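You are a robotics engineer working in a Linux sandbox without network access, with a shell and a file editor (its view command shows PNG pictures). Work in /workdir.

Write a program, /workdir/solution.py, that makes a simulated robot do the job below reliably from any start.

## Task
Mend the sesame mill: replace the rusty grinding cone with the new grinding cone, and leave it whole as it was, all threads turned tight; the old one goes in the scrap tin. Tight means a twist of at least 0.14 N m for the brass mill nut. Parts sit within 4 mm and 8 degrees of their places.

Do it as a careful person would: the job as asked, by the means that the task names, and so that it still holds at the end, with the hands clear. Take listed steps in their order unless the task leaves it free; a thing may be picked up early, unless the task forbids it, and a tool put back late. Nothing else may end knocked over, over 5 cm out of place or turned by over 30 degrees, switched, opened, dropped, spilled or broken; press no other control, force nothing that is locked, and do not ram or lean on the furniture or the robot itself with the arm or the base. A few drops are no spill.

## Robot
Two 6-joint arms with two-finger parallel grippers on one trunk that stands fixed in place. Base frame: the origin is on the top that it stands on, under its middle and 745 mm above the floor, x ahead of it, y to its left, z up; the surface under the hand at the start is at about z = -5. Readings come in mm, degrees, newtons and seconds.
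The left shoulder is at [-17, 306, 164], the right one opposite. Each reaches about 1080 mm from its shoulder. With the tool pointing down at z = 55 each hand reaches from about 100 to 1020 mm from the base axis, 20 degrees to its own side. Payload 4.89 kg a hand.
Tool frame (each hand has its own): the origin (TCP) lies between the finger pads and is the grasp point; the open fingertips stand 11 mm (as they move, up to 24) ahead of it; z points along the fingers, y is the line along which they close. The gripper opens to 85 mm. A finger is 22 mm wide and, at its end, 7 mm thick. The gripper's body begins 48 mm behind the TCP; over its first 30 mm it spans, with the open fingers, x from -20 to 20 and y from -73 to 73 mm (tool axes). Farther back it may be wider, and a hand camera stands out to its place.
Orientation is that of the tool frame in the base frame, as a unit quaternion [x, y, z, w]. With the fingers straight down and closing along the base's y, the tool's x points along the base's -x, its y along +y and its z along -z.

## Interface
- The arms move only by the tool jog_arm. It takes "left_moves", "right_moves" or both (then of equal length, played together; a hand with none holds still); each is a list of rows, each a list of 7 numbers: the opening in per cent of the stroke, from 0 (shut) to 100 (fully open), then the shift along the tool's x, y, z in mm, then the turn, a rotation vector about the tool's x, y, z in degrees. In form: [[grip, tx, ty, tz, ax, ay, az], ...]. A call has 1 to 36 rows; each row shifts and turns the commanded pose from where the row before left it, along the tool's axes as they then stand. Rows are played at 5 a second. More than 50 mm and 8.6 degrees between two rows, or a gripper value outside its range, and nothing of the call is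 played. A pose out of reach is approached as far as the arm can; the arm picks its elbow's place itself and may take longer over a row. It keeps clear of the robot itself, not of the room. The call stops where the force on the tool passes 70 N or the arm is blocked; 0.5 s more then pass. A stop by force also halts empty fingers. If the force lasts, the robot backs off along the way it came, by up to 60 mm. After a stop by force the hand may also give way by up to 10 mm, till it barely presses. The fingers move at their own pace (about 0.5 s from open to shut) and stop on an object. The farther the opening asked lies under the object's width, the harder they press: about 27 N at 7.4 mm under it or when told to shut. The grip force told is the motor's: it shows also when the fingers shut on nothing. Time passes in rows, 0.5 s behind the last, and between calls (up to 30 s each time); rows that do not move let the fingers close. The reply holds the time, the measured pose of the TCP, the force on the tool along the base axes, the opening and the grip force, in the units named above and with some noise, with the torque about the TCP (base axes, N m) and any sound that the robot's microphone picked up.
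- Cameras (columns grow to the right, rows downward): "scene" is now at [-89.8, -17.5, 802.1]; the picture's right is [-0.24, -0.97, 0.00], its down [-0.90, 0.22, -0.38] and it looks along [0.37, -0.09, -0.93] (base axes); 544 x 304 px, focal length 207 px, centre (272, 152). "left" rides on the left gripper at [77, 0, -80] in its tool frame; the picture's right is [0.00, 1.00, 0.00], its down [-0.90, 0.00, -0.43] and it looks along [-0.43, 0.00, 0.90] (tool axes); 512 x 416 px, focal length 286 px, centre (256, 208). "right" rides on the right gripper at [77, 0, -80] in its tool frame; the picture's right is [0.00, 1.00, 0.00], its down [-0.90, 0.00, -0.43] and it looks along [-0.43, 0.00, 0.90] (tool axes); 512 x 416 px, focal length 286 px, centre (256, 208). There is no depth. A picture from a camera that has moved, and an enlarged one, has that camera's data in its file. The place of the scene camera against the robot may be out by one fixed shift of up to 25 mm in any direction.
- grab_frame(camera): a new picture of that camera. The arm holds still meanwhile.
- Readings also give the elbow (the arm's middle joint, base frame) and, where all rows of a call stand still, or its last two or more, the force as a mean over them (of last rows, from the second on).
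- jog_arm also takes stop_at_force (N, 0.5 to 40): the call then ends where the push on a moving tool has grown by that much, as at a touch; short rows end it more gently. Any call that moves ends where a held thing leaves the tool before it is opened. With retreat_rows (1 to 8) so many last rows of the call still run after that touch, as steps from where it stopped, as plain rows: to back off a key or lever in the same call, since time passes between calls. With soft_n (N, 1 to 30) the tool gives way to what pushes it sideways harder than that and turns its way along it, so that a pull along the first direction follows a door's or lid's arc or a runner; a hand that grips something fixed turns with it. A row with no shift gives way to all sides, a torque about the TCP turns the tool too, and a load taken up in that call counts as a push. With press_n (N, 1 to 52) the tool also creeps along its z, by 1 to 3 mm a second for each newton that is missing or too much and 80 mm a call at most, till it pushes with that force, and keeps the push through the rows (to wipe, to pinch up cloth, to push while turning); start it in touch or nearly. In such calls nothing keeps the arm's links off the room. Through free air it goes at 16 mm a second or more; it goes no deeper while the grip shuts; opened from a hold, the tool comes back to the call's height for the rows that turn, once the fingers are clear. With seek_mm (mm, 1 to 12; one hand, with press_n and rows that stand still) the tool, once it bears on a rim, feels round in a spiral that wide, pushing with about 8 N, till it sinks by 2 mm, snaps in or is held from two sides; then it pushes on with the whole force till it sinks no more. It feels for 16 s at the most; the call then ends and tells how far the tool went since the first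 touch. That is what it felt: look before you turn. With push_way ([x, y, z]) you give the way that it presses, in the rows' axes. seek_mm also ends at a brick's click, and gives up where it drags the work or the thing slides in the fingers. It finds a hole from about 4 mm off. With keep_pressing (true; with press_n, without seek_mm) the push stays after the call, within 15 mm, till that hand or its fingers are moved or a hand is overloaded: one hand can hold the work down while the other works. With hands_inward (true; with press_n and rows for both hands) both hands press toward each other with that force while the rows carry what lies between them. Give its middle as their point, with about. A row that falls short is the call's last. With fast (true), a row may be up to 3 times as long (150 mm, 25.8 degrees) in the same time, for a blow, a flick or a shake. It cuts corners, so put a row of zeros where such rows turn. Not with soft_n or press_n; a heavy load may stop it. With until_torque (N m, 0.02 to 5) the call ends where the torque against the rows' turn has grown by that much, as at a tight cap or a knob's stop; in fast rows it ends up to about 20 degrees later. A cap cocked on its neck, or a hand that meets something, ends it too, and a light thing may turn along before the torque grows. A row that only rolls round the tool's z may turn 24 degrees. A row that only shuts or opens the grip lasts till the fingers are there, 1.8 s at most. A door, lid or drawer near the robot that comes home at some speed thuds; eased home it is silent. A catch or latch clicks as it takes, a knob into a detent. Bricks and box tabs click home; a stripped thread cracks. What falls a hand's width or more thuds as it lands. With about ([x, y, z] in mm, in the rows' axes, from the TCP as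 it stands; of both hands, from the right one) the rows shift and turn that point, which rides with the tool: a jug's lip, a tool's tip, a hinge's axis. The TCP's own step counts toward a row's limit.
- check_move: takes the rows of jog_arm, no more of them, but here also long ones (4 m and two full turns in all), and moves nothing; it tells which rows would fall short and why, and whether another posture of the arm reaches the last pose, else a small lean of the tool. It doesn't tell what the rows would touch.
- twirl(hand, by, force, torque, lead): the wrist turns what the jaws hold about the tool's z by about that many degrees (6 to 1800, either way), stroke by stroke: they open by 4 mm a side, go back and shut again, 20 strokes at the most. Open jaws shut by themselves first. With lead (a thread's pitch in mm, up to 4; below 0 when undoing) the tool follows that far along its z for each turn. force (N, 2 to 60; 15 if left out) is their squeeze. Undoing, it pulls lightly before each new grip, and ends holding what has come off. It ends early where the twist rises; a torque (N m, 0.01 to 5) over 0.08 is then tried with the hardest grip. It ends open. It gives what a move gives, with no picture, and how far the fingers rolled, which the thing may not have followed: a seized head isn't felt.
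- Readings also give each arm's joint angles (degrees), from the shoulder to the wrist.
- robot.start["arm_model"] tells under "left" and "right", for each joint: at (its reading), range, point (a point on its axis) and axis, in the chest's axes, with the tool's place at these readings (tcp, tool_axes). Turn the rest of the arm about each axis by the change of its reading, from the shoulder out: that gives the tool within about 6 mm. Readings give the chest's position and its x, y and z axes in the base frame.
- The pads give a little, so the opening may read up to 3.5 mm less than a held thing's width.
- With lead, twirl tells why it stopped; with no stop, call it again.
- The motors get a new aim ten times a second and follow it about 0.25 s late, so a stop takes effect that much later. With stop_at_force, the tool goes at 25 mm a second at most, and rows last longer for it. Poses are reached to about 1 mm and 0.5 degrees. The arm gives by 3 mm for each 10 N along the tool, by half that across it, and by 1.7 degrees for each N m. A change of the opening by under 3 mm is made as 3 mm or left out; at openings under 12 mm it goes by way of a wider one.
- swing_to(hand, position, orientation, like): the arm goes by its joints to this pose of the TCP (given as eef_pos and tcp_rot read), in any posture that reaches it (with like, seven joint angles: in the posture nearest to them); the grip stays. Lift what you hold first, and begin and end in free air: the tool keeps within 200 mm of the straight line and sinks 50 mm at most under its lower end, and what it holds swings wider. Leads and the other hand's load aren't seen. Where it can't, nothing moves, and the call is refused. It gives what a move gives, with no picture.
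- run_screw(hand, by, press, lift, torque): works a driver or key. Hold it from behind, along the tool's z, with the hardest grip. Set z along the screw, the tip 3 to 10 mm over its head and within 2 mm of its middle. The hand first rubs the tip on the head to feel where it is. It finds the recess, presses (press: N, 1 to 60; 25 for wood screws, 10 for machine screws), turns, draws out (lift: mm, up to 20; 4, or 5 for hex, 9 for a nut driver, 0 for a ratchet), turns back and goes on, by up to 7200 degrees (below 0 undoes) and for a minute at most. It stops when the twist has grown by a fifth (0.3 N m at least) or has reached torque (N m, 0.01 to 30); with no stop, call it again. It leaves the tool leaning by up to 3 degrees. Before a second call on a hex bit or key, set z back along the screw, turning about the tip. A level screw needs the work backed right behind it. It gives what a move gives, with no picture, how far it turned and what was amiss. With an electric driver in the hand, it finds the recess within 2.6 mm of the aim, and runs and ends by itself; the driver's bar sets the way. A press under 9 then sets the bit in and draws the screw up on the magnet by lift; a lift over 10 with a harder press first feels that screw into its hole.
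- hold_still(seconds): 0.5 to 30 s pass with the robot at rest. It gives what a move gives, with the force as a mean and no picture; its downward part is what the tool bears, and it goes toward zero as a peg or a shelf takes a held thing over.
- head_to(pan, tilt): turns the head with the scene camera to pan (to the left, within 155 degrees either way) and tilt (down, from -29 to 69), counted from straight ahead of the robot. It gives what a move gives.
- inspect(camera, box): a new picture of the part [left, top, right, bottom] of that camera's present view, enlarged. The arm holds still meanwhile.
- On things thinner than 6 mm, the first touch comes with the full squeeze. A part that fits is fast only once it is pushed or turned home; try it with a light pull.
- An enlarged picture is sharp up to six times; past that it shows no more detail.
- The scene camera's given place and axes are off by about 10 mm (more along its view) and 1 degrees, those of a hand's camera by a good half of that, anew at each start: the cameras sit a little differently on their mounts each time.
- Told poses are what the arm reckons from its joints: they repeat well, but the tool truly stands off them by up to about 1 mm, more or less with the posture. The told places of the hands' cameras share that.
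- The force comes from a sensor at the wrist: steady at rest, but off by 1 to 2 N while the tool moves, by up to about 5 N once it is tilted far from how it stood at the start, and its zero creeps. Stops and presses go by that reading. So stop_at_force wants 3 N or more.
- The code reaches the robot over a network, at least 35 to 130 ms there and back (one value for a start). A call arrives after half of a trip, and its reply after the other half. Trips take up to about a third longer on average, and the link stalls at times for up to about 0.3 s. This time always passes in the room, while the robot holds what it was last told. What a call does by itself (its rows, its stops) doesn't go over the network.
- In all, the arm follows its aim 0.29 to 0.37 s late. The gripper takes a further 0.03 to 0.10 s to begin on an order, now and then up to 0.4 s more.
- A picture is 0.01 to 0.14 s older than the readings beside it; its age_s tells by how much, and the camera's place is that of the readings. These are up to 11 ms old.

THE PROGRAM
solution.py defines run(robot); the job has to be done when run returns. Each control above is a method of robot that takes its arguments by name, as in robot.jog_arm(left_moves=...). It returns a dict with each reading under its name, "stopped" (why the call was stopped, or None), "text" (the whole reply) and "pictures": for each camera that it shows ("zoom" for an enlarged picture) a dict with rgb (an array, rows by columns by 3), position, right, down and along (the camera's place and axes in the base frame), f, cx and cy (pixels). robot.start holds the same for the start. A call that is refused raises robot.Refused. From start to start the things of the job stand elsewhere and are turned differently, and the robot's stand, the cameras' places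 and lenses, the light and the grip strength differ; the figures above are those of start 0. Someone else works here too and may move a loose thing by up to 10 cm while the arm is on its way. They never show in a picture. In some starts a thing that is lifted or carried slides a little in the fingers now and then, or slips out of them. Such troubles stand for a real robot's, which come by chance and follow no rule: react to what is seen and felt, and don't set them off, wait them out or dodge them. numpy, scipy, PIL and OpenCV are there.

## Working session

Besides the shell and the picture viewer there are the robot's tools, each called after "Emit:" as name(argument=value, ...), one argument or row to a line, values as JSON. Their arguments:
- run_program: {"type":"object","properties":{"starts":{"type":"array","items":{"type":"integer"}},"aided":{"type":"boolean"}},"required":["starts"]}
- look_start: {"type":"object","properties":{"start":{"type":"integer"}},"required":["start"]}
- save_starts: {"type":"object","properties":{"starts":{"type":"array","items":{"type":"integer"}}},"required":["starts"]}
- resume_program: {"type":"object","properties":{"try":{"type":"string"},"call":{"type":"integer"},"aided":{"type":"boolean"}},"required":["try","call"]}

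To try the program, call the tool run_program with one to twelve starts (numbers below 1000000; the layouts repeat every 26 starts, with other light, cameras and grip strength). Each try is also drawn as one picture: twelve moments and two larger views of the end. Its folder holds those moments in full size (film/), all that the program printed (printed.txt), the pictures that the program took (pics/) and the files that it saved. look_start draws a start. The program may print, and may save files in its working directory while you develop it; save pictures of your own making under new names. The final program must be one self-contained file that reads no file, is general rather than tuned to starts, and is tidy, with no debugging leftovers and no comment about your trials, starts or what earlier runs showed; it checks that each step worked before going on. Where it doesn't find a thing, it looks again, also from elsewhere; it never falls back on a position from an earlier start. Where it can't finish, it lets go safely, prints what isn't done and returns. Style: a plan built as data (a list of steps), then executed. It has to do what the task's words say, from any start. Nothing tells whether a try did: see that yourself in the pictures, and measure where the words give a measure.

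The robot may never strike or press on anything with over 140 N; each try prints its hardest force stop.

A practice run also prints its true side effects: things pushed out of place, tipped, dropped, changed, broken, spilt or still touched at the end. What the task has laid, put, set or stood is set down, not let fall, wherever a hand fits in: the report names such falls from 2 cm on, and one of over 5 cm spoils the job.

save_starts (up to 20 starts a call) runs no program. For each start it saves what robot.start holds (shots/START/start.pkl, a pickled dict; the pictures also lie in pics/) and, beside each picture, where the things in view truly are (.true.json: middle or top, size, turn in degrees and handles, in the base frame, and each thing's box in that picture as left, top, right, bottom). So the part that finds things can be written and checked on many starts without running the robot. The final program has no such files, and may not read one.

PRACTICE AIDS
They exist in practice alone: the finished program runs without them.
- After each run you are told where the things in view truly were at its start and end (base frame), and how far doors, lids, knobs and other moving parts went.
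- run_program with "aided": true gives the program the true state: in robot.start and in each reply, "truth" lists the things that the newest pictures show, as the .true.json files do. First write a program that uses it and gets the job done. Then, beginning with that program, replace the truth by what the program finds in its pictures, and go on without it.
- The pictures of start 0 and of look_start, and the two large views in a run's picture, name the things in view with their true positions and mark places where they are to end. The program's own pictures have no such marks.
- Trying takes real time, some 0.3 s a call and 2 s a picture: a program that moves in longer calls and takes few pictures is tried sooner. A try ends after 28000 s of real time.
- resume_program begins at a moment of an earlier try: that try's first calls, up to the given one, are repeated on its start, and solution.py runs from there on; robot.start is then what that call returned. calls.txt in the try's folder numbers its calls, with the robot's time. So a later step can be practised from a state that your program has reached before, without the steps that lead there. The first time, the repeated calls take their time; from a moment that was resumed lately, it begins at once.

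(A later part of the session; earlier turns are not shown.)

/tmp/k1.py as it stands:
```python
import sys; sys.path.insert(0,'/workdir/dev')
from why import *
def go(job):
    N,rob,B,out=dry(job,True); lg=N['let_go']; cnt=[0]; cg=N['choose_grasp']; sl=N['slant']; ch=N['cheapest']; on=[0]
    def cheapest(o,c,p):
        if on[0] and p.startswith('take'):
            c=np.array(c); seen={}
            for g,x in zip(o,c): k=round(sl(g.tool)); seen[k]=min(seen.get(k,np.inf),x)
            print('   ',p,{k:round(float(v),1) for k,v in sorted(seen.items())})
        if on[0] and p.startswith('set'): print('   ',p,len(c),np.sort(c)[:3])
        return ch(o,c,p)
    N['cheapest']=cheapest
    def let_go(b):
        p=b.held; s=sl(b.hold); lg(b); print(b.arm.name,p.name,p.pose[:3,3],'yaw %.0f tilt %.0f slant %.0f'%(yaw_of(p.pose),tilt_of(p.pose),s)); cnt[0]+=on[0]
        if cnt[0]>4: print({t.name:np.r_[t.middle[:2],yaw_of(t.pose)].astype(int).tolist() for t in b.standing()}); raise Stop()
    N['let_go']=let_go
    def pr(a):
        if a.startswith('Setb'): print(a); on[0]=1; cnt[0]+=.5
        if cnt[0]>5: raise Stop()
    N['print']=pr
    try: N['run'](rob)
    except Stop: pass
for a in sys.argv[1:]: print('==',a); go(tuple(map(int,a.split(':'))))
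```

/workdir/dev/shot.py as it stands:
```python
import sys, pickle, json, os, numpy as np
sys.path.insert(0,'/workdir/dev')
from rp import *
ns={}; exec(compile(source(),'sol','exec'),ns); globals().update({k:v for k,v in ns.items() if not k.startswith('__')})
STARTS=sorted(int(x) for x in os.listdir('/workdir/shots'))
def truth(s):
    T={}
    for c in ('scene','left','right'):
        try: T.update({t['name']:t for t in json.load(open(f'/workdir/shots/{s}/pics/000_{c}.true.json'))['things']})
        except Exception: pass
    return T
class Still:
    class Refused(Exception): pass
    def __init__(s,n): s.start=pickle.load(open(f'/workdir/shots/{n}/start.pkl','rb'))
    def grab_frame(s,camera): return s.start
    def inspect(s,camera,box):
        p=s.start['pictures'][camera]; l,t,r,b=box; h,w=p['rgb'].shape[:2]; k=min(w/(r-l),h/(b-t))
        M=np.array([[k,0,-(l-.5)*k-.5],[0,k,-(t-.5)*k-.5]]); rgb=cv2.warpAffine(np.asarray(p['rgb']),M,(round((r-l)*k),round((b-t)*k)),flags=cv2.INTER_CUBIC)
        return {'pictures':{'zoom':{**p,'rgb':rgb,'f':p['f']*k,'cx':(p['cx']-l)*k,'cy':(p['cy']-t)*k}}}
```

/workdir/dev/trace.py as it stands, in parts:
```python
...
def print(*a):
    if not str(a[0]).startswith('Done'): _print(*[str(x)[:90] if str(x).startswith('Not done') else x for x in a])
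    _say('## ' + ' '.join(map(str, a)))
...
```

Emit:
run_program(
  starts=[2,3,5,6,8,12,14,16,19,22],
  aided=true,
)

```text
start 2: the program ran to its end; ended at 822 s after 427 calls; force stops 0; side effects: mill cone worn was dropped, not set down; picture: runs/034_start2/film.png
truly, at the start (base frame, mm): sesame mill middle [159.0, 80.0, 96.0], turned -110.0 degrees; new grinding cone middle [292.0, -113.0, 47.0], turned 59.0 degrees; mill crank middle [144.0, 39.0, 184.0], turned -110.0 degrees; brass mill nut middle [159.0, 80.0, 189.0], turned -110.0 degrees; rusty grinding cone middle [159.0, 80.0, 130.0], turned -110.0 degrees; scrap tin top [73.0, -162.0, 1.0], turned -119.0 degrees; sesame mill leaflet middle [480.0, 145.0, 129.0], turned -94.0 degrees; shed crock middle [554.0, -545.0, 73.0], turned -91.0 degrees
truly, at the end (base frame, mm): sesame mill middle [159.0, 80.0, 96.0], turned -110.0 degrees; new grinding cone middle [159.0, 80.0, 130.0], turned 69.0 degrees; mill crank middle [143.0, 40.0, 185.0], turned -111.0 degrees; brass mill nut middle [159.0, 80.0, 189.0], turned -108.0 degrees; rusty grinding cone middle [83.0, -152.0, 51.0], turned 91.0 degrees; scrap tin top [73.0, -159.0, 1.0], turned -119.0 degrees; scrap tin middle [73.0, -159.0, 12.0], turned -119.0 degrees
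DROP crank [ 326. -231.  144.]
Setback: left the tool.
DROP rusty cone [  72. -174.  270.]
Setback: left the tool.
Setback: stopped in row 6 (left hand): the arm was blocked (forearm on something outside); the commanded pose is now the measured one.
Setback: stopped in row 7 (left hand): the held thing left the tool; the commanded pose is now the measured one.
DROP crank [360. 120. 270.]
Setback: left the tool.
The nut is tight: 0.23 N m.
calls 427 cpu 165

start 3: the program ran to its end; ended at 3402 s after 1218 calls; force stops 0; side effects: mill crank on the floor; picture: runs/034_start3/film.png
truly, at the start (base frame, mm): sesame mill middle [180.0, -116.0, 96.0], turned 131.0 degrees; new grinding cone middle [158.0, 108.0, 47.0], turned -138.0 degrees; mill crank middle [152.0, -83.0, 185.0], turned 131.0 degrees; brass mill nut middle [180.0, -116.0, 189.0], turned 131.0 degrees; rusty grinding cone middle [180.0, -116.0, 130.0], turned 131.0 degrees; scrap tin top [234.0, 286.0, 1.0], turned 78.0 degrees
truly, at the end (base frame, mm): sesame mill middle [180.0, -116.0, 96.0], turned 131.0 degrees; new grinding cone middle [158.0, 108.0, 47.0], turned -138.0 degrees; brass mill nut middle [285.0, 12.0, 5.0], turned 24.0 degrees; rusty grinding cone middle [180.0, -117.0, 130.0], turned 130.0 degrees; scrap tin top [234.0, 286.0, 1.0], turned 78.0 degrees; scrap tin middle [234.0, 286.0, 12.0], turned 78.0 degrees
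DROP nut [198. -80. 271.]
Setback: left the tool.
DROP crank [ 360. -120.  270.]
Setback: left the tool.
Setback: the crank is nowhere to be seen.
Setback: the crank is nowhere to be seen.
Setback: the crank is nowhere to be seen.
Setback: the crank is nowhere to be seen.
Setback: the hand has no room to take the crank.
Setback: the hand has no room to take the crank.
Setback: the hand has no room to take the crank.
Setback: the hand has no room to take the crank.
Setback: the hand has no room to take the crank.
Setback: the hand has no room to take the crank.
Setback: the hand has no room to take the crank.
Setback: the hand has no room to take the crank.
Setback: the hand has no room to take the crank.
Setback: the hand has no room to take the crank.
Setback: the hand has no room to take the crank.
Setback: the hand has no room to take the crank.
Not done: lift off the crank and lay it aside; put the rusty cone in the scrap tin; fit th
calls 1218 cpu 2419

start 5: the program ran to its end; ended at 1071 s after 575 calls; force stops 0; side effects: mill cone worn was dropped, not set down; mill nut was dropped, not set down; mill crank was dropped, not set down; picture: runs/034_start5/film.png
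truly, at the start (base frame, mm): sesame mill middle [206.0, 41.0, 90.0], turned -72.0 degrees; new grinding cone middle [351.0, -100.0, 40.0], turned -176.0 degrees; mill crank middle [220.0, 0.0, 178.0], turned -72.0 degrees; brass mill nut middle [206.0, 41.0, 182.0], turned -72.0 degrees; rusty grinding cone middle [206.0, 41.0, 124.0], turned -72.0 degrees; scrap tin top [132.0, -185.0, -6.0], turned -102.0 degrees; sesame mill leaflet middle [450.0, 271.0, 123.0], turned -94.0 degrees; shed crock middle [557.0, -576.0, 66.0], turned -87.0 degrees
truly, at the end (base frame, mm): sesame mill middle [206.0, 41.0, 90.0], turned -72.0 degrees; new grinding cone middle [207.0, 41.0, 124.0], turned 106.0 degrees; mill crank middle [219.0, -1.0, 178.0], turned -74.0 degrees; brass mill nut middle [206.0, 41.0, 182.0], turned -93.0 degrees; rusty grinding cone middle [133.0, -183.0, 44.0], turned 144.0 degrees; scrap tin top [127.0, -208.0, -6.0], turned -107.0 degrees; scrap tin middle [127.0, -208.0, 5.0], turned -107.0 degrees
DROP crank [ 265. -113.  140.]
Setback: left the tool.
Setback: stopped in row 11 (left hand): the held thing left the tool; the commanded pose is now the measured one.
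DROP rusty cone [ 152. -129.  234.]
Setback: left the tool.
Setback: the fingers met something at the rusty cone.
Setback: the fingers met something at the rusty cone.
DROP new cone [255.  -6. 279.]
Setback: left the tool.
DROP crank [ 264. -113.  179.]
Setback: left the tool.
DROP nut [250. -26. 247.]
Setback: left the tool.
The nut is tight: 0.24 N m.
calls 575 cpu 248

start 6: the program ran to its end; ended at 322 s after 155 calls; force stops 0; side effects: none; picture: runs/034_start6/film.png
truly, at the start (base frame, mm): sesame mill middle [187.0, 80.0, 98.0], turned -163.0 degrees; new grinding cone middle [309.0, -111.0, 49.0], turned 102.0 degrees; mill crank middle [145.0, 67.0, 187.0], turned -163.0 degrees; brass mill nut middle [187.0, 80.0, 191.0], turned -163.0 degrees; rusty grinding cone middle [187.0, 80.0, 132.0], turned -163.0 degrees; scrap tin top [120.0, -186.0, 3.0], turned -53.0 degrees; sesame mill leaflet middle [454.0, 200.0, 132.0], turned -104.0 degrees
truly, at the end (base frame, mm): sesame mill middle [187.0, 80.0, 98.0], turned -163.0 degrees; new grinding cone middle [318.0, -109.0, 49.0], turned 95.0 degrees; mill crank middle [232.0, -129.0, 14.0], turned 166.0 degrees; rusty grinding cone middle [187.0, 80.0, 132.0], turned -163.0 degrees; scrap tin top [117.0, -188.0, 3.0], turned -54.0 degrees; scrap tin middle [117.0, -188.0, 14.0], turned -54.0 degrees
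DROP crank [ 280. -125.  196.]
Setback: left the tool.
Setback: the left arm has no clear way.
Setback: the left arm has no clear way.
Setback: the left arm has no clear way.
Setback: the left arm has no clear way.
Setback: the left arm has no clear way.
Setback: the left arm has no clear way.
Setback: the left arm has no clear way.
Setback: the left arm has no clear way.
Setback: the left arm has no clear way.
Not done: lift off the crank and lay it aside; put the rusty cone in the scrap tin; fit th
calls 155 cpu 77

start 8: the program ran to its end; ended at 726 s after 390 calls; force stops 0; side effects: none; picture: runs/034_start8/film.png
truly, at the start (base frame, mm): sesame mill middle [211.0, 135.0, 92.0], turned -117.0 degrees; new grinding cone middle [307.0, -50.0, 43.0], turned 75.0 degrees; mill crank middle [191.0, 96.0, 180.0], turned -117.0 degrees; brass mill nut middle [211.0, 135.0, 185.0], turned -117.0 degrees; rusty grinding cone middle [211.0, 135.0, 126.0], turned -117.0 degrees; scrap tin top [209.0, -226.0, -3.0], turned -80.0 degrees; sesame mill leaflet middle [547.0, 276.0, 125.0], turned -90.0 degrees
truly, at the end (base frame, mm): sesame mill middle [211.0, 135.0, 92.0], turned -117.0 degrees; new grinding cone middle [211.0, 135.0, 126.0], turned 63.0 degrees; mill crank middle [191.0, 96.0, 181.0], turned -117.0 degrees; brass mill nut middle [211.0, 135.0, 185.0], turned -135.0 degrees; rusty grinding cone middle [216.0, -236.0, 47.0], turned -140.0 degrees; scrap tin top [209.0, -226.0, -3.0], turned -80.0 degrees; scrap tin middle [209.0, -226.0, 8.0], turned -80.0 degrees
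DROP crank [353. 268. 270.]
Setback: left the tool.
DROP nut [409. -47. 160.]
Setback: left the tool.
The nut is tight: 0.22 N m.
calls 390 cpu 130

start 12: the program ran to its end; ended at 477 s after 202 calls; force stops 0; side effects: mill cone worn was dropped, not set down; picture: runs/034_start12/film.png
truly, at the start (base frame, mm): sesame mill middle [178.0, 148.0, 96.0], turned -64.0 degrees; new grinding cone middle [-2.0, -108.0, 47.0], turned -102.0 degrees; mill crank middle [197.0, 108.0, 185.0], turned -64.0 degrees; brass mill nut middle [178.0, 148.0, 189.0], turned -64.0 degrees; rusty grinding cone middle [178.0, 148.0, 130.0], turned -64.0 degrees; scrap tin top [301.0, -125.0, 1.0], turned -100.0 degrees; sesame mill leaflet middle [485.0, 365.0, 129.0], turned -111.0 degrees
truly, at the end (base frame, mm): sesame mill middle [178.0, 148.0, 96.0], turned -64.0 degrees; new grinding cone middle [-2.0, -108.0, 47.0], turned -102.0 degrees; mill crank middle [462.0, -250.0, 19.0], turned 0.0 degrees; brass mill nut middle [420.0, 34.0, 5.0], turned -91.0 degrees; rusty grinding cone middle [81.0, -16.0, 16.0], turned 143.0 degrees; scrap tin top [304.0, -126.0, 1.0], turned -99.0 degrees; scrap tin middle [304.0, -126.0, 12.0], turned -99.0 degrees; sesame mill leaflet middle [485.0, 365.0, 129.0], turned -111.0 degrees
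DROP crank [174.  90. 273.]
Setback: left the tool.
DROP rusty cone [220.  61. 260.]
Setback: left the tool.
Setback: the hand has no room to take the rusty cone.
Setback: the hand has no room to take the rusty cone.
Setback: the hand has no room to take the rusty cone.
Setback: the hand has no room to take the rusty cone.
Setback: the hand has no room to take the rusty cone.
Setback: the hand has no room to take the rusty cone.
Setback: the hand has no room to take the rusty cone.
Setback: the hand has no room to take the rusty cone.
Setback: the hand has no room to take the rusty cone.
Not done: put the rusty cone in the scrap tin; fit the new cone; fit the crank; set the nu
calls 202 cpu 182

start 14: the program ran to its end; ended at 671 s after 351 calls; force stops 0; side effects: none; picture: runs/034_start14/film.png
truly, at the start (base frame, mm): sesame mill middle [244.0, 197.0, 92.0], turned -142.0 degrees; new grinding cone middle [181.0, -67.0, 42.0], turned 144.0 degrees; mill crank middle [210.0, 170.0, 180.0], turned -142.0 degrees; brass mill nut middle [244.0, 197.0, 184.0], turned -142.0 degrees; rusty grinding cone middle [244.0, 197.0, 125.0], turned -142.0 degrees; scrap tin top [19.0, -154.0, -4.0], turned -80.0 degrees; sesame mill leaflet middle [500.0, 195.0, 125.0], turned -92.0 degrees
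truly, at the end (base frame, mm): sesame mill middle [244.0, 197.0, 92.0], turned -142.0 degrees; new grinding cone middle [243.0, 197.0, 125.0], turned 129.0 degrees; mill crank middle [209.0, 170.0, 180.0], turned -141.0 degrees; brass mill nut middle [244.0, 197.0, 184.0], turned -115.0 degrees; rusty grinding cone middle [16.0, -166.0, 46.0], turned -140.0 degrees; scrap tin top [19.0, -154.0, -4.0], turned -80.0 degrees; scrap tin middle [19.0, -154.0, 7.0], turned -80.0 degrees
DROP crank [336. -56. 149.]
Setback: left the tool.
DROP crank [349. -92. 130.]
Setback: left the tool.
DROP nut [343. -92.  84.]
Setback: left the tool.
The nut is tight: 0.25 N m.
calls 351 cpu 124

start 16: the program ran to its end; ended at 639 s after 289 calls; force stops 0; side effects: none; picture: runs/034_start16/film.png
truly, at the start (base frame, mm): sesame mill middle [169.0, -155.0, 98.0], turned 134.0 degrees; new grinding cone middle [189.0, 32.0, 49.0], turned 143.0 degrees; mill crank middle [139.0, -124.0, 186.0], turned 134.0 degrees; brass mill nut middle [169.0, -155.0, 191.0], turned 134.0 degrees; rusty grinding cone middle [169.0, -155.0, 132.0], turned 134.0 degrees; scrap tin top [309.0, 270.0, 3.0], turned 87.0 degrees
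truly, at the end (base frame, mm): sesame mill middle [169.0, -155.0, 98.0], turned 134.0 degrees; new grinding cone middle [169.0, -156.0, 132.0], turned 133.0 degrees; mill crank middle [86.0, -67.0, 23.0], turned -31.0 degrees; brass mill nut middle [315.0, -40.0, 7.0], turned 162.0 degrees; rusty grinding cone middle [316.0, 281.0, 53.0], turned -154.0 degrees; scrap tin top [309.0, 270.0, 3.0], turned 87.0 degrees; sesame mill leaflet middle [-188.0, -230.0, 131.0], turned 87.0 degrees
DROP crank [212. -48. 242.]
Setback: left the tool.
DROP crank [ 175. -154.  270.]
Setback: left the tool.
Setback: the hand has no room to take the crank.
Setback: the hand has no room to take the crank.
Setback: the hand has no room to take the crank.
Setback: the hand has no room to take the crank.
Setback: the hand has no room to take the crank.
Setback: the hand has no room to take the crank.
Setback: the hand has no room to take the crank.
Setback: the hand has no room to take the crank.
Setback: the hand has no room to take the crank.
Not done: fit the crank; set the nut on the spindle; turn the nut tight; see that the rust
calls 289 cpu 225

start 19: the program ran to its end; ended at 667 s after 344 calls; force stops 0; side effects: none; picture: runs/034_start19/film.png
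truly, at the start (base frame, mm): sesame mill middle [197.0, 173.0, 99.0], turned -107.0 degrees; new grinding cone middle [367.0, -109.0, 50.0], turned 111.0 degrees; mill crank middle [185.0, 132.0, 187.0], turned -107.0 degrees; brass mill nut middle [197.0, 173.0, 192.0], turned -107.0 degrees; rusty grinding cone middle [197.0, 173.0, 133.0], turned -107.0 degrees; scrap tin top [78.0, -154.0, 4.0], turned -68.0 degrees; sesame mill leaflet middle [458.0, 269.0, 132.0], turned -73.0 degrees
truly, at the end (base frame, mm): sesame mill middle [197.0, 173.0, 99.0], turned -107.0 degrees; new grinding cone middle [197.0, 173.0, 133.0], turned 164.0 degrees; mill crank middle [185.0, 131.0, 187.0], turned -106.0 degrees; brass mill nut middle [197.0, 173.0, 192.0], turned -81.0 degrees; rusty grinding cone middle [89.0, -163.0, 54.0], turned -128.0 degrees; scrap tin top [78.0, -154.0, 4.0], turned -68.0 degrees; scrap tin middle [78.0, -154.0, 15.0], turned -68.0 degrees
DROP crank [202.  90. 244.]
Setback: left the tool.
The nut is tight: 0.28 N m.
calls 344 cpu 109

start 22: the program ran to its end; ended at 676 s after 361 calls; force stops 0; side effects: none; picture: runs/034_start22/film.png
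truly, at the start (base frame, mm): sesame mill middle [146.0, 156.0, 93.0], turned -72.0 degrees; new grinding cone middle [100.0, -195.0, 43.0], turned -120.0 degrees; mill crank middle [159.0, 114.0, 181.0], turned -72.0 degrees; brass mill nut middle [146.0, 156.0, 185.0], turned -72.0 degrees; rusty grinding cone middle [146.0, 155.0, 126.0], turned -72.0 degrees; scrap tin top [180.0, -67.0, -3.0], turned -25.0 degrees; sesame mill leaflet middle [391.0, 354.0, 126.0], turned -98.0 degrees
truly, at the end (base frame, mm): sesame mill middle [145.0, 156.0, 93.0], turned -72.0 degrees; new grinding cone middle [145.0, 156.0, 126.0], turned -72.0 degrees; mill crank middle [160.0, 114.0, 181.0], turned -72.0 degrees; brass mill nut middle [145.0, 156.0, 185.0], turned -30.0 degrees; rusty grinding cone middle [192.0, -68.0, 47.0], turned -85.0 degrees; scrap tin top [180.0, -67.0, -3.0], turned -25.0 degrees; scrap tin middle [180.0, -67.0, 8.0], turned -25.0 degrees
DROP nut [273.  30. 229.]
Setback: left the tool.
DROP crank [273.  14. 189.]
Setback: left the tool.
The nut is tight: 0.22 N m.
calls 361 cpu 116
```

```bash
cd /workdir; python - <<'E'
from PIL import Image
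import glob
ims=[]
for s in (6,12,16):
    fs=sorted(glob.glob(f'runs/034_start{s}/film/*')); print(fs[-3:])
    ims+=[Image.open(f).convert('RGB').resize((640,480)) for f in fs[-2:]]
W=Image.new('RGB',(1920,960))
for k,i in enumerate(ims): W.paste(i,(k//2*640,k%2*480))
W.save('/tmp/m.png')
E
sed -n '/DROP/,$p' runs/034_start6/log.txt | grep -v "^  match" | sed -E 's/measure\((\w+), (\w+), .*\.\.([0-9]+)\], ([0-9]+)\)/m \1 \2 n\3 r\4/; s/(travel\(\([^)]*\)).*/\1/; s/inspect.*//' | cut -c1-170 | sed -n '12,45p'; grep -n "blocked\|leant" runs/034_*/log.txt | cut -c1-420
```

```text
['runs/034_start6/film/09_220s.png', 'runs/034_start6/film/10_279s.png', 'runs/034_start6/film/11_322s.png']
['runs/034_start12/film/09_318s.png', 'runs/034_start12/film/10_381s.png', 'runs/034_start12/film/11_477s.png']
['runs/034_start16/film/09_413s.png', 'runs/034_start16/film/10_540s.png', 'runs/034_start16/film/11_639s.png']
  m left crank n192 r35 = [(277.41 -116.46 16.41 y167.0 t84.2), 0.83]
  spot(left, crank) = (277.41 -116.46 16.41 y167.0 t84.2)
  choose_grasp(crank, on the table) = [(87.97 -19.85 36.10 y90.0 t120.0) ..4]
> travel((166.80 -159.39 102.41 y-100.1 t155.0)
     #126 t258.3 jog_ l20 g35  [167.4, -159.8, 102.0] F[0.4, -0.4, 0.2] M[0.08, 0.1, -0.02] w30.0 f0.2 r154.4  
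> confirm(crank)
     #127 
  m left crank n193 r12 = [(277.28 -115.96 17.01 y167.3 t84.5), 0.70]
  confirm(crank) = True
  choose_grasp(crank, on the table) = [(87.98 -19.79 36.09 y90.0 t120.0) ..4]
> travel((167.13 -159.85 103.06 y-99.9 t154.9)
     #128 t263.4 jog_ l2 g35  [167.3, -159.8, 102.7] F[0.1, -0.5, -0.1] M[0.11, 0.05, -0.04] w30.0 f0.0 r154.9  
     #129 t267.3 jog_ l4 g35 {'stop_at_force': 10.0} [182.0, -129.5, 30.6] F[0.3, -0.1, -0.3] M[0.05, 0.06, -0.02] w30.0 f0.1 r152.9  
  reach_for(crank, on the table) = [(87.98 -19.79 36.09 y90.0 t120.0) ..4]
     #130 t268.6 jog_ l2 g0  [181.8, -129.6, 30.5] F[-0.2, -0.4, 0.7] M[0.09, -0.01, -0.02] w23.9 f34.1 r152.9  
     #131 t270.2 jog_ l4 g0  [181.8, -129.6, 75.2] F[0.0, -0.2, -1.7] M[0.09, 0.06, -0.07] w23.9 f33.5 r152.9  
          TRUE mill crank ([231.0, -128.0, 59.0], 167.0, 83)
> put(crank, on the table)
     #132 
  measure_hold() = True hold [-20.7  -87.41  35.55] rv [48.88 -0.3 ]
> travel((248.58 365.35 79.81 y-120.2 t121.4)
## Setback: the left arm has no clear way.
> recover()
     #133 t274.0 jog_ l7 g0  [181.7, -128.9, 155.0] F[-0.1, -0.3, -1.5] M[0.1, 0.05, -0.06] w23.9 f33.7 r152.9  
          TRUE mill crank ([231.0, -128.0, 139.0], 167.0, 83)
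> put(crank, on the table)
     #134 
     #135 
  measure_hold() = True hold [-20.53 -87.93  35.36] rv [48.88 -0.02]
> travel((248.31 365.54 79.99 y-119.8 t121.5)
## Setback: the left arm has no clear way.
> recover()
     #136 t278.8 jog_ l7 g0  [181.7, -128.8, 234.6] F[-0.2, 0.0, -2.1] M[0.08, 0.04, -0.08] w23.9 f33.8 r152.9  
          TRUE mill crank ([231.0, -128.0, 219.0], 167.0, 83)
runs/034_start2/log.txt:537:     #224 t445.1 jog_ l2 g0 {'stop_at_force': 10.0} [407.2, -222.4, 82.4] F[-2.8, 0.3, -2.4] M[-0.03, -0.22, -0.1] w24.1 f36.6 r59.8  ['the left forearm leant on something, up to 23 N']
runs/034_start2/log.txt:539:     #225 t446.0 jog_ l1 g0  [407.2, -222.5, 82.1] F[-2.7, 0.0, -2.5] M[0.0, -0.22, -0.07] w24.1 f37.0 r59.7  ['the left forearm leant on something, up to 40 N']
runs/034_start2/log.txt:541:     #226 t447.3 jog_ l3 g0  [407.4, -222.6, 82.0] F[-2.9, 0.0, -2.3] M[0.01, -0.2, -0.07] w24.1 f36.2 r59.7  ['the left forearm leant on something, up to 41 N']
runs/034_start2/log.txt:543:     #227 t449.3 jog_ l6 g0 {'stop_at_force': 10.0} [408.4, -224.5, 85.8] F[-2.5, 0.2, -2.5] M[-0.04, -0.22, -0.08] w24.1 f36.6 r59.4 STOP stopped in row 6 (left hand): the arm was blocked (forearm on something outside); the commanded pose is now the measured one ['the left forearm leant on something, up to 82 N', 'stopped in row 6 (left hand): the arm was blocked (forearm on something out
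runs/034_start2/log.txt:545:## Setback: stopped in row 6 (left hand): the arm was blocked (forearm on something outside); the commanded pose is now the measured one.
runs/034_start2/log.txt:547:     #228 t451.2 jog_ l7 g0  [408.2, -222.9, 156.4] F[-2.7, 0.3, -0.9] M[-0.02, -0.28, -0.14] w0.0 f26.7 r59.4 STOP stopped in row 7 (left hand): the held thing left the tool; the commanded pose is now the measured one ['the left forearm leant on something, up to 33 N', 'stopped in row 7 (left hand): the held thing left the tool; the commanded pose is now the measured one']
```

View /tmp/m.png

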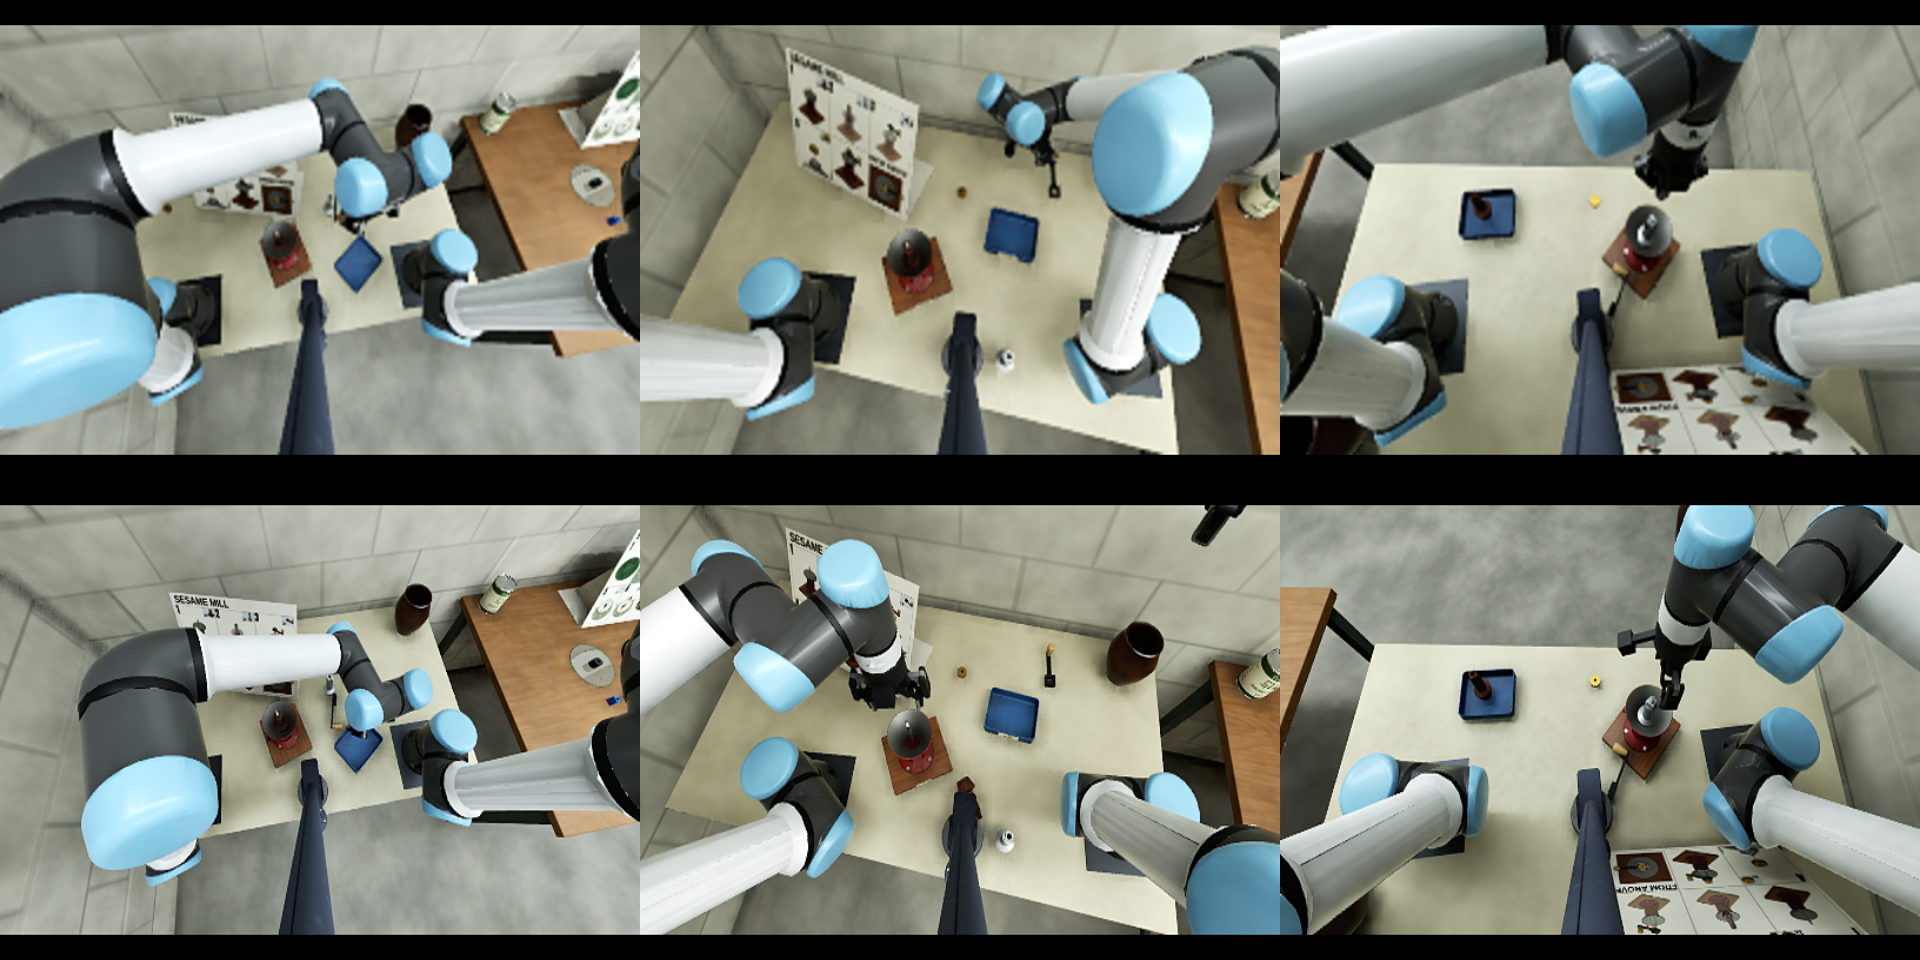

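```bash
cd /workdir; cat dev/gap.py; python dev/gap.py 34 2 226; ls runs/034_start2/film; cat /tmp/kin.log | grep -E "Setb|Not|Trace|(cr|nu|ne|ru)[0-9]+/[0-9]+.*(.(cr|nu|ne|ru)[0-9]+/[0-9]+ ){4}"; wc -l /tmp/kin.log
```

```text
"""gap.py RUN START calls...: model gaps with the true poses"""
import sys,pickle; sys.path.insert(0,'/workdir/dev')
from why import *
run,s=int(sys.argv[1]),int(sys.argv[2]); calls=list(map(int,sys.argv[3:]))
rec=pickle.load(open(f'/workdir/runs/{run:03d}_start{s}/rec.pkl','rb'))
class R: start={**rec[0][2],'pictures':{k:{**p,'rgb':cv2.imdecode(p['rgb'],1)} for k,p in rec[0][2]['pictures'].items()}}
N=globals(); b=Bench(R); T={}
for i,(name,k,rep) in enumerate(rec):
    if not isinstance(rep,dict): continue
    b.link.readings.update({a:v for a,v in rep.items() if a!='pictures'}); t=rep.get('truth')
    for x in (t['things'] if isinstance(t,dict) else t or []): T[x['name']]=x
    if i in calls:
        z=T['sesame mill']['centre'][2]-99.5; b.ground.level=z
        for n,kk in {'mill':'sesame mill','scrap tin':'scrap tin','leaflet':'sesame mill leaflet','new cone':'new grinding cone','rusty cone':'rusty grinding cone','crank':'mill crank'}.items():
            if kk in T:
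                t=T[kk]; c=t.get('centre',t.get('top')); a=turn(z=t['yaw']); K=KINDS[n]
                b.things[n].pose=shift(c[0],c[1],z)@a if n in('leaflet','mill','scrap tin') else shift(*(c-apply(a,K.shape.middle)))@a
        arm=b.idle if 'left_moves' in k else b.arm; st=arm.stance(arm.pose)[None]; arm.opening=arm.width
        print(i,st[0],rep[arm.name+'_joint angles'],'elbow',rep[arm.name+'_elbow'],show(gaps(N,b,arm,st,b.obstacles(arm)),45))
        print('   ',b.balls(arm,st)[0][0,-11:].round(0).astype(int).tolist()); print('   ',[l for l in rep['text'].split('\n') if 'lean' in l or 'touch' in l])
226 [ 407. -223.   82.  -27.  -56.  -60.] [66.8, 47.6, 0.0, 90.2, 164.2, 145.6, 59.7] elbow [177.9, 128.9, 450.1] rusty cone -2@0/1 b28 new cone 14@0/1 b22 mast 40@0/1 b14 joint 29@0/1 b0 table 26@0/1 b47
    [[110, 100, 450, 68], [177, 129, 450, 68], [198, 80, 392, 50], [215, 42, 346, 50], [231, 3, 299, 50], [248, -36, 253, 50], [265, -74, 206, 50], [292, -108, 160, 50], [228, -136, 160, 50], [160, -153, 154, 50], [182, -204, 182, 50]]
    ['the left forearm leant on something, up to 41 N']
00_0s.png
01_15s.png
02_49s.png
03_90s.png
04_134s.png
05_196s.png
06_248s.png
07_348s.png
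08_498s.png
09_657s.png
10_731s.png
11_822s.png
(6, 407) 268s cpu44 Lnu0/0 <cra[ 450 -180] r3> Lcr180/17 Lcr135/45 Lcr60/60 ['Setback: the left arm has no clear way.']
(33, 434) 147s cpu20 Rnu0/0 Rru15/15 <nut[75 90] r1> ['Not done: set the nut on the spindle; turn th', 'Setback: the hand has no room to look at the ', 'Setback: the hand has no room to take the nut']
(42, 443) 263s cpu30 Lnu0/0 <cra[365  10] r1> Lcr45/45 Rru15/15 ['Setback: the left arm has no clear way.']
(121, 622) 310s cpu41 Lne30/30 <cra[520 -70] r1> Lcr75/15 Lcr45/45 Rru15/15 ['Setback: the left arm has no clear way.']
(173, 674) 394s cpu39 Lnu0/0 <cra[ 320 -185] r0> Lcr15/15 Lcr15/15 Lcr15/15 Lcr15/15 Lcr15/15 Lcr15/15 Lcr15/15 Lcr15/15 Lcr15/15 Lcr15/15 Lcr15/15 Lcr15/15 Lcr15/15 Lcr15/15 Lcr15/15 Lcr15/15 Lcr15/15 Lcr15/15 Lcr15/15 Lcr15/15 ['Not done: fit the crank; set the nut on the s', 'Setback: the crank is not yet as it should be', 'Setback: the left arm cannot get out of the w']
86 /tmp/kin.log
```

```bash
cd /workdir; OMP_NUM_THREADS=1 python /tmp/k1.py 173:674 33:434 | uniq | cut -c1-220 | tail -44
```

```text
== 173:674
left nut [315. -55. -10.] yaw -120 tilt 0 slant 0
left crank [ 330. -205.  -10.] yaw -30 tilt 0 slant 0
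left rusty cone [ 158. -180.   -6.] yaw -47 tilt 0 slant 0
left new cone [197. 140.  73.] yaw -26 tilt 0 slant 0
Setback: the crank has slipped out of the fingers.
    take the crank {0: inf, 15: 52.8, 30: 53.0, 45: 53.0, 60: 53.0}
    take the crank {0: inf, 15: 5.4, 30: 5.8, 45: 5.8, 60: 5.8}
    set the crank down 97 [3. 3. 3.]
left crank [ 375. -250.   -9.] yaw 120 tilt 0 slant 15
    take the crank {0: inf, 15: 5.3, 30: 5.7, 45: 5.7, 60: 5.7}
    take the crank {0: inf, 15: 5.4, 30: 5.8, 45: 5.8, 60: 5.8}
    set the crank down 97 [3. 3. 3.]
left crank [ 375. -250.   -9.] yaw 120 tilt 0 slant 15
    take the crank {0: inf, 15: 5.3, 30: 5.7, 45: 5.7, 60: 5.7}
    take the crank {0: inf, 15: 5.4, 30: 5.8, 45: 5.8, 60: 5.8}
    set the crank down 97 [3. 3. 3.]
left crank [ 375. -250.  -10.] yaw 120 tilt 0 slant 15
    take the crank {0: inf, 15: 5.3, 30: 5.7, 45: 5.7, 60: 5.7}
    take the crank {0: inf, 15: 5.4, 30: 5.8, 45: 5.8, 60: 5.8}
    set the crank down 97 [3. 3. 3.]
left crank [ 375. -250.   -9.] yaw 120 tilt 0 slant 15
{'mill': [197, 140, -25], 'scrap tin': [150, -190, -107], 'leaflet': [413, 264, -99], 'nut': [315, -54, -119], 'crank': [354, -213, 119], 'rusty cone': [158, -179, -46], 'new cone': [197, 140, -26]}
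== 33:434
right nut [225.  20.  -5.] yaw 120 tilt 0 slant 0
right crank [ 405. -115.   -5.] yaw 150 tilt 0 slant 0
right rusty cone [  58. -167.   -1.] yaw -154 tilt 0 slant 15
right new cone [206. 224.  78.] yaw 35 tilt 0 slant 0
right crank [206. 224. 164.] yaw -145 tilt 0 slant 0
Setback: the nut has slipped out of the fingers.
    take the nut {30: inf, 45: inf, 60: inf, 75: inf, 90: inf, 105: inf, 120: inf, 135: inf, 150: inf}
Setback: the hand has no room to take the nut.
Setback: the hand has no room to look at the mill.
    take the nut {30: inf, 45: inf, 60: inf, 75: inf, 90: inf, 105: inf, 120: inf, 135: inf, 150: inf}
Setback: the hand has no room to take the nut.
Setback: the hand has no room to look at the mill.
    take the nut {30: inf, 45: inf, 60: inf, 75: inf, 90: inf, 105: inf, 120: inf, 135: inf, 150: inf}
Setback: the hand has no room to take the nut.
Setback: the hand has no room to look at the mill.
    take the nut {30: inf, 45: inf, 60: inf, 75: inf, 90: inf, 105: inf, 120: inf, 135: inf, 150: inf}
Setback: the hand has no room to take the nut.
Setback: the hand has no room to look at the mill.
    take the nut {30: inf, 45: inf, 60: inf, 75: inf, 90: inf, 105: inf, 120: inf, 135: inf, 150: inf}
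Setback: the hand has no room to take the nut.
```

```bash
cd /workdir && ls && wc -l src/*.py && cat build.py && cat dev/ed.py && cat dev/kin.py
```

```text
build.py
dev
pics
runs
shots
solution.py
src
start0
  160 src/a_geom.py
  135 src/b_models.py
  287 src/c_view.py
  178 src/d_arm.py
  203 src/e_world.py
  150 src/f_move.py
  284 src/g_look.py
  558 src/h_steps.py
 1955 total
import glob, re, sys
parts=[]
for f in sorted(glob.glob('/workdir/src/*.py')):
    s=open(f).read()
    s=re.sub(r'^from [a-z]_\w+ import \*\n\n','',s)
    parts.append(s.strip('\n'))
out='\n\n\n'.join(parts)+'\n'
if 'final' not in sys.argv: out+=open('/workdir/dev/trace.py').read()
for extra in sys.argv[1:]:
    if extra.endswith('.py'): out+=open(extra).read()
open('/workdir/solution.py','w').write(out)
compile(out,'solution.py','exec'); print(out.count('\n'),'lines')
def sub(f,a,b):
    f=[p for p in __import__('glob').glob('/workdir/src/*.py')+__import__('glob').glob('/workdir/dev/*.py') if p.split('/')[-1].startswith(f)][0]
    s=open(f).read(); assert s.count(a)==1,(f,s.count(a),a); open(f,'w').write(s.replace(a,b))

def cut(f,a,b,new):
    import glob
    f=glob.glob(f'/workdir/src/{f}*.py')[0]; s=open(f).read(); assert s.count(a)==1,a; i=s.index(a); j=s.index(b,i+1) if b else len(s); open(f,'w').write(s[:i]+new+s[j:])
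"""kinematic dry run with perfect perception: kin.py [drop] starts..."""
import sys,time; sys.path.insert(0,'/workdir/dev')
from shot import *
from multiprocessing import Pool
cv2.setNumThreads(1)
NAMES={'mill':('sesame mill',0),'scrap tin':('scrap tin',0),'leaflet':('sesame mill leaflet',0),'new cone':('new grinding cone',0)}
LEAF={0:(-155,-313,98),3:(-197,-178,98),16:(-188,-230,87)}
def true_poses(s):
    T=truth(s); P={}; m=T['sesame mill']; z=m['centre'][2]-99.5
    for n,(k,_) in NAMES.items():
        if k not in T: continue
        t=T[k]; c=t.get('centre',t.get('top')); a=turn(z=t['yaw'])
        if n=='new cone' and t.get('tilt',0)>10: a=turn(z={69:-117.6,147:3.5,43:-173}.get(s,t['yaw']-70))@turn(y=t['tilt'])@turn(z=22.5)
        P[n]=KINDS[n].laid(a,c,z) if n!='leaflet' else shift(c[0],c[1],z)@a
    if 'leaflet' not in P and s%26 in LEAF: x,y,a=LEAF[s%26]; P['leaflet']=shift(x,y,z)@turn(z=a)
    for n in ('nut','crank','rusty cone'): P[n]=P['mill']@shift(z=KINDS[n].seat)
    return P
class Kin(Still):
    def __init__(s,n):
        super().__init__(n); s.P=true_poses(n); s.pose={}; s.t=0; s.held=None
        for h in ('left','right'):
            p=shift(*s.start[h+'_eef_pos']); p[:3,:3]=Rotation.from_quat(s.start[h+'_tcp_rot']).as_matrix(); s.pose[h]=p
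    def head_to(s,**k): return {}
    def jog_arm(s,**k):
        h='left' if 'left_moves' in k else 'right'
        for r in k[h+'_moves']: s.pose[h]=s.pose[h]@shift(*r[1:4])@turn(*r[4:]); s.t+=.2
        p=s.pose[h]; w=r[0]*.85; s.t+=.7
        if s.held and s.held[2]==h:
            s.P[s.held[0]]=p@s.held[1]
            if w>s.held[3]: s.held=None
        elif not s.held:
            d,n,W=min((norm(apply(s.P[n],(x,0,z))-apply(p,(0,0,15))),n,W) for n in ('nut','crank','rusty cone','new cone') if n in s.P for x,z,W,_,_ in KINDS[n].waists)
            if w<W and d<12: s.held=n,inv(p)@s.P[n],h,W
        g=bool(s.held) and s.held[2]==h
        return {'stopped':None,h+'_eef_pos':p[:3,3],h+'_tcp_rot':Rotation.from_matrix(p[:3,:3]).as_quat(),h+'_grip_width':s.held[3] if g else w,h+'_moment':[0,0,.3*g]}
def dry(job,verbose=False):
    s,seed=job; out=[]; N={'print':lambda *a:out.append(a[0][:60]) if not a[0].startswith(('Done','The nut')) else None}; exec(compile(source(),'sol','exec'),N); rob=Kin(s); t0=time.process_time(); rng=np.random.default_rng(seed)
    def sees(b,cam,t):
        if t.name not in rob.P: return False
        v=N['View'].__new__(N['View']); v.camera=cam; v.told=cam.carrier()@cam.mount; v.f=cam.f; v.centre=cam.centre; v.rgb=np.zeros((*cam.size[::-1],1)); v.screens=b.screens(cam,t)
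        return N['exposure'](v,t.kind.shape,rob.P[t.name])>.6 or (t in (b.leaflet,b.mill,b.tin) and cam is b.head)
    N['spot']=lambda b,c,t: rob.P[t.name] if sees(b,c,t) else None
    N['measure']=lambda b,c,t,*a: (N['spot'](b,c,t),.7)
    N['match']=lambda *a: (rob.P['mill'],.7); N['fit_camera']=lambda *a,**k:(np.eye(4),rob.P['mill']); N['agreement']=lambda *a:.7
    N['Bench'].close_up=lambda *a:None; N['Ground'].update=lambda *a:None; pic=N['Bench'].picture; N['Bench'].picture=lambda b,c,*a: pic(b,c,*a) if c is b.head else None
    def mh(b): N['keep_hold'](b); return True
    N['measure_hold']=mh; N['comes_off']=lambda *a:True; N['wedged_nut']=lambda *a:None
    def lower(b,tool,e): b.arm.glide(tool); return True
    N['lower']=lower; lg=N['let_go']; info=[]; B=[]
    def let_go(b):
        info.append('%s%s%.0f/%.0f'%(b.arm.name[0].upper(),b.held.name[:2],N['slant'](b.hold),N['slant'](b.arm.pose))); p=b.held; lg(b)
        if p is b.nut and b.on_spindle(p.pose): rob.P['nut']=b.seat(p)
    N['let_go']=let_go; jog=N['Arm'].jog; least=[99,'']
    cal=N['calibrate']
    def calibrate(b,*a):
        B.append(b); return cal(b,*a)
    N['calibrate']=calibrate
    put=N['put']; count=[rng.integers(6) if seed else -1]
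    def putter(b,part,place):
        count[0]-=1
        if count[0]==-1:
            g=b.ground; gap=np.min([t.distance(g.points+15*UP) for t in b.standing([part])],0); gap=np.minimum(gap,MAST.distance(g.points+15*UP)); gap=np.where(signed_distance(~g.bare)>5,gap,0)
            while True:
                c=rng.choice(g.points[(gap>10)&(norm(g.points-(rob.P['new cone']+rob.P['mill']+rob.P['scrap tin'])[:3,3]/3)<280)]); r=rng.integers(len(part.kind.rests))
                p=part.kind.laid(turn(z=rng.uniform(0,360))@part.kind.rests[r][0],c,b.floor(c))
                if look_up(gap,apply(p,part.kind.shape.points)).min()>3: break
            rob.P[part.name]=p; rob.held=None; b.arm.jog([b.arm.aim]); info.append('<%s%s r%d>'%(part.name[:3],c[:2].astype(int),r))
        return put(b,part,place)
    N['put']=putter
    if verbose: return N,rob,B,out
    try: N['run'](rob)
    except Exception as e: import traceback; out.append(traceback.format_exc()[-500:])
    return '%s %.0fs cpu%.0f %s %s'%(job,rob.t,time.process_time()-t0,' '.join(i for k,i in enumerate(info) if not i.endswith(tuple(c+x for c in 'ure' for x in ('0/0','0/4'))) or k==0),sorted(o[:45] for o in set(out) if 'slipped' not in o) or '')
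if __name__=='__main__':
    A=[a for a in sys.argv[1:] if a!='drop']; jobs=[tuple(map(int,(a+':0').split(':')[:2])) for a in A] or [(s,s+1+int(os.environ.get('SEED',0)) if 'drop' in sys.argv else 0) for s in STARTS if s<=52 and s!=26 or s%26]
    for r in Pool(2).imap(dry,jobs): print(r,flush=True)
```

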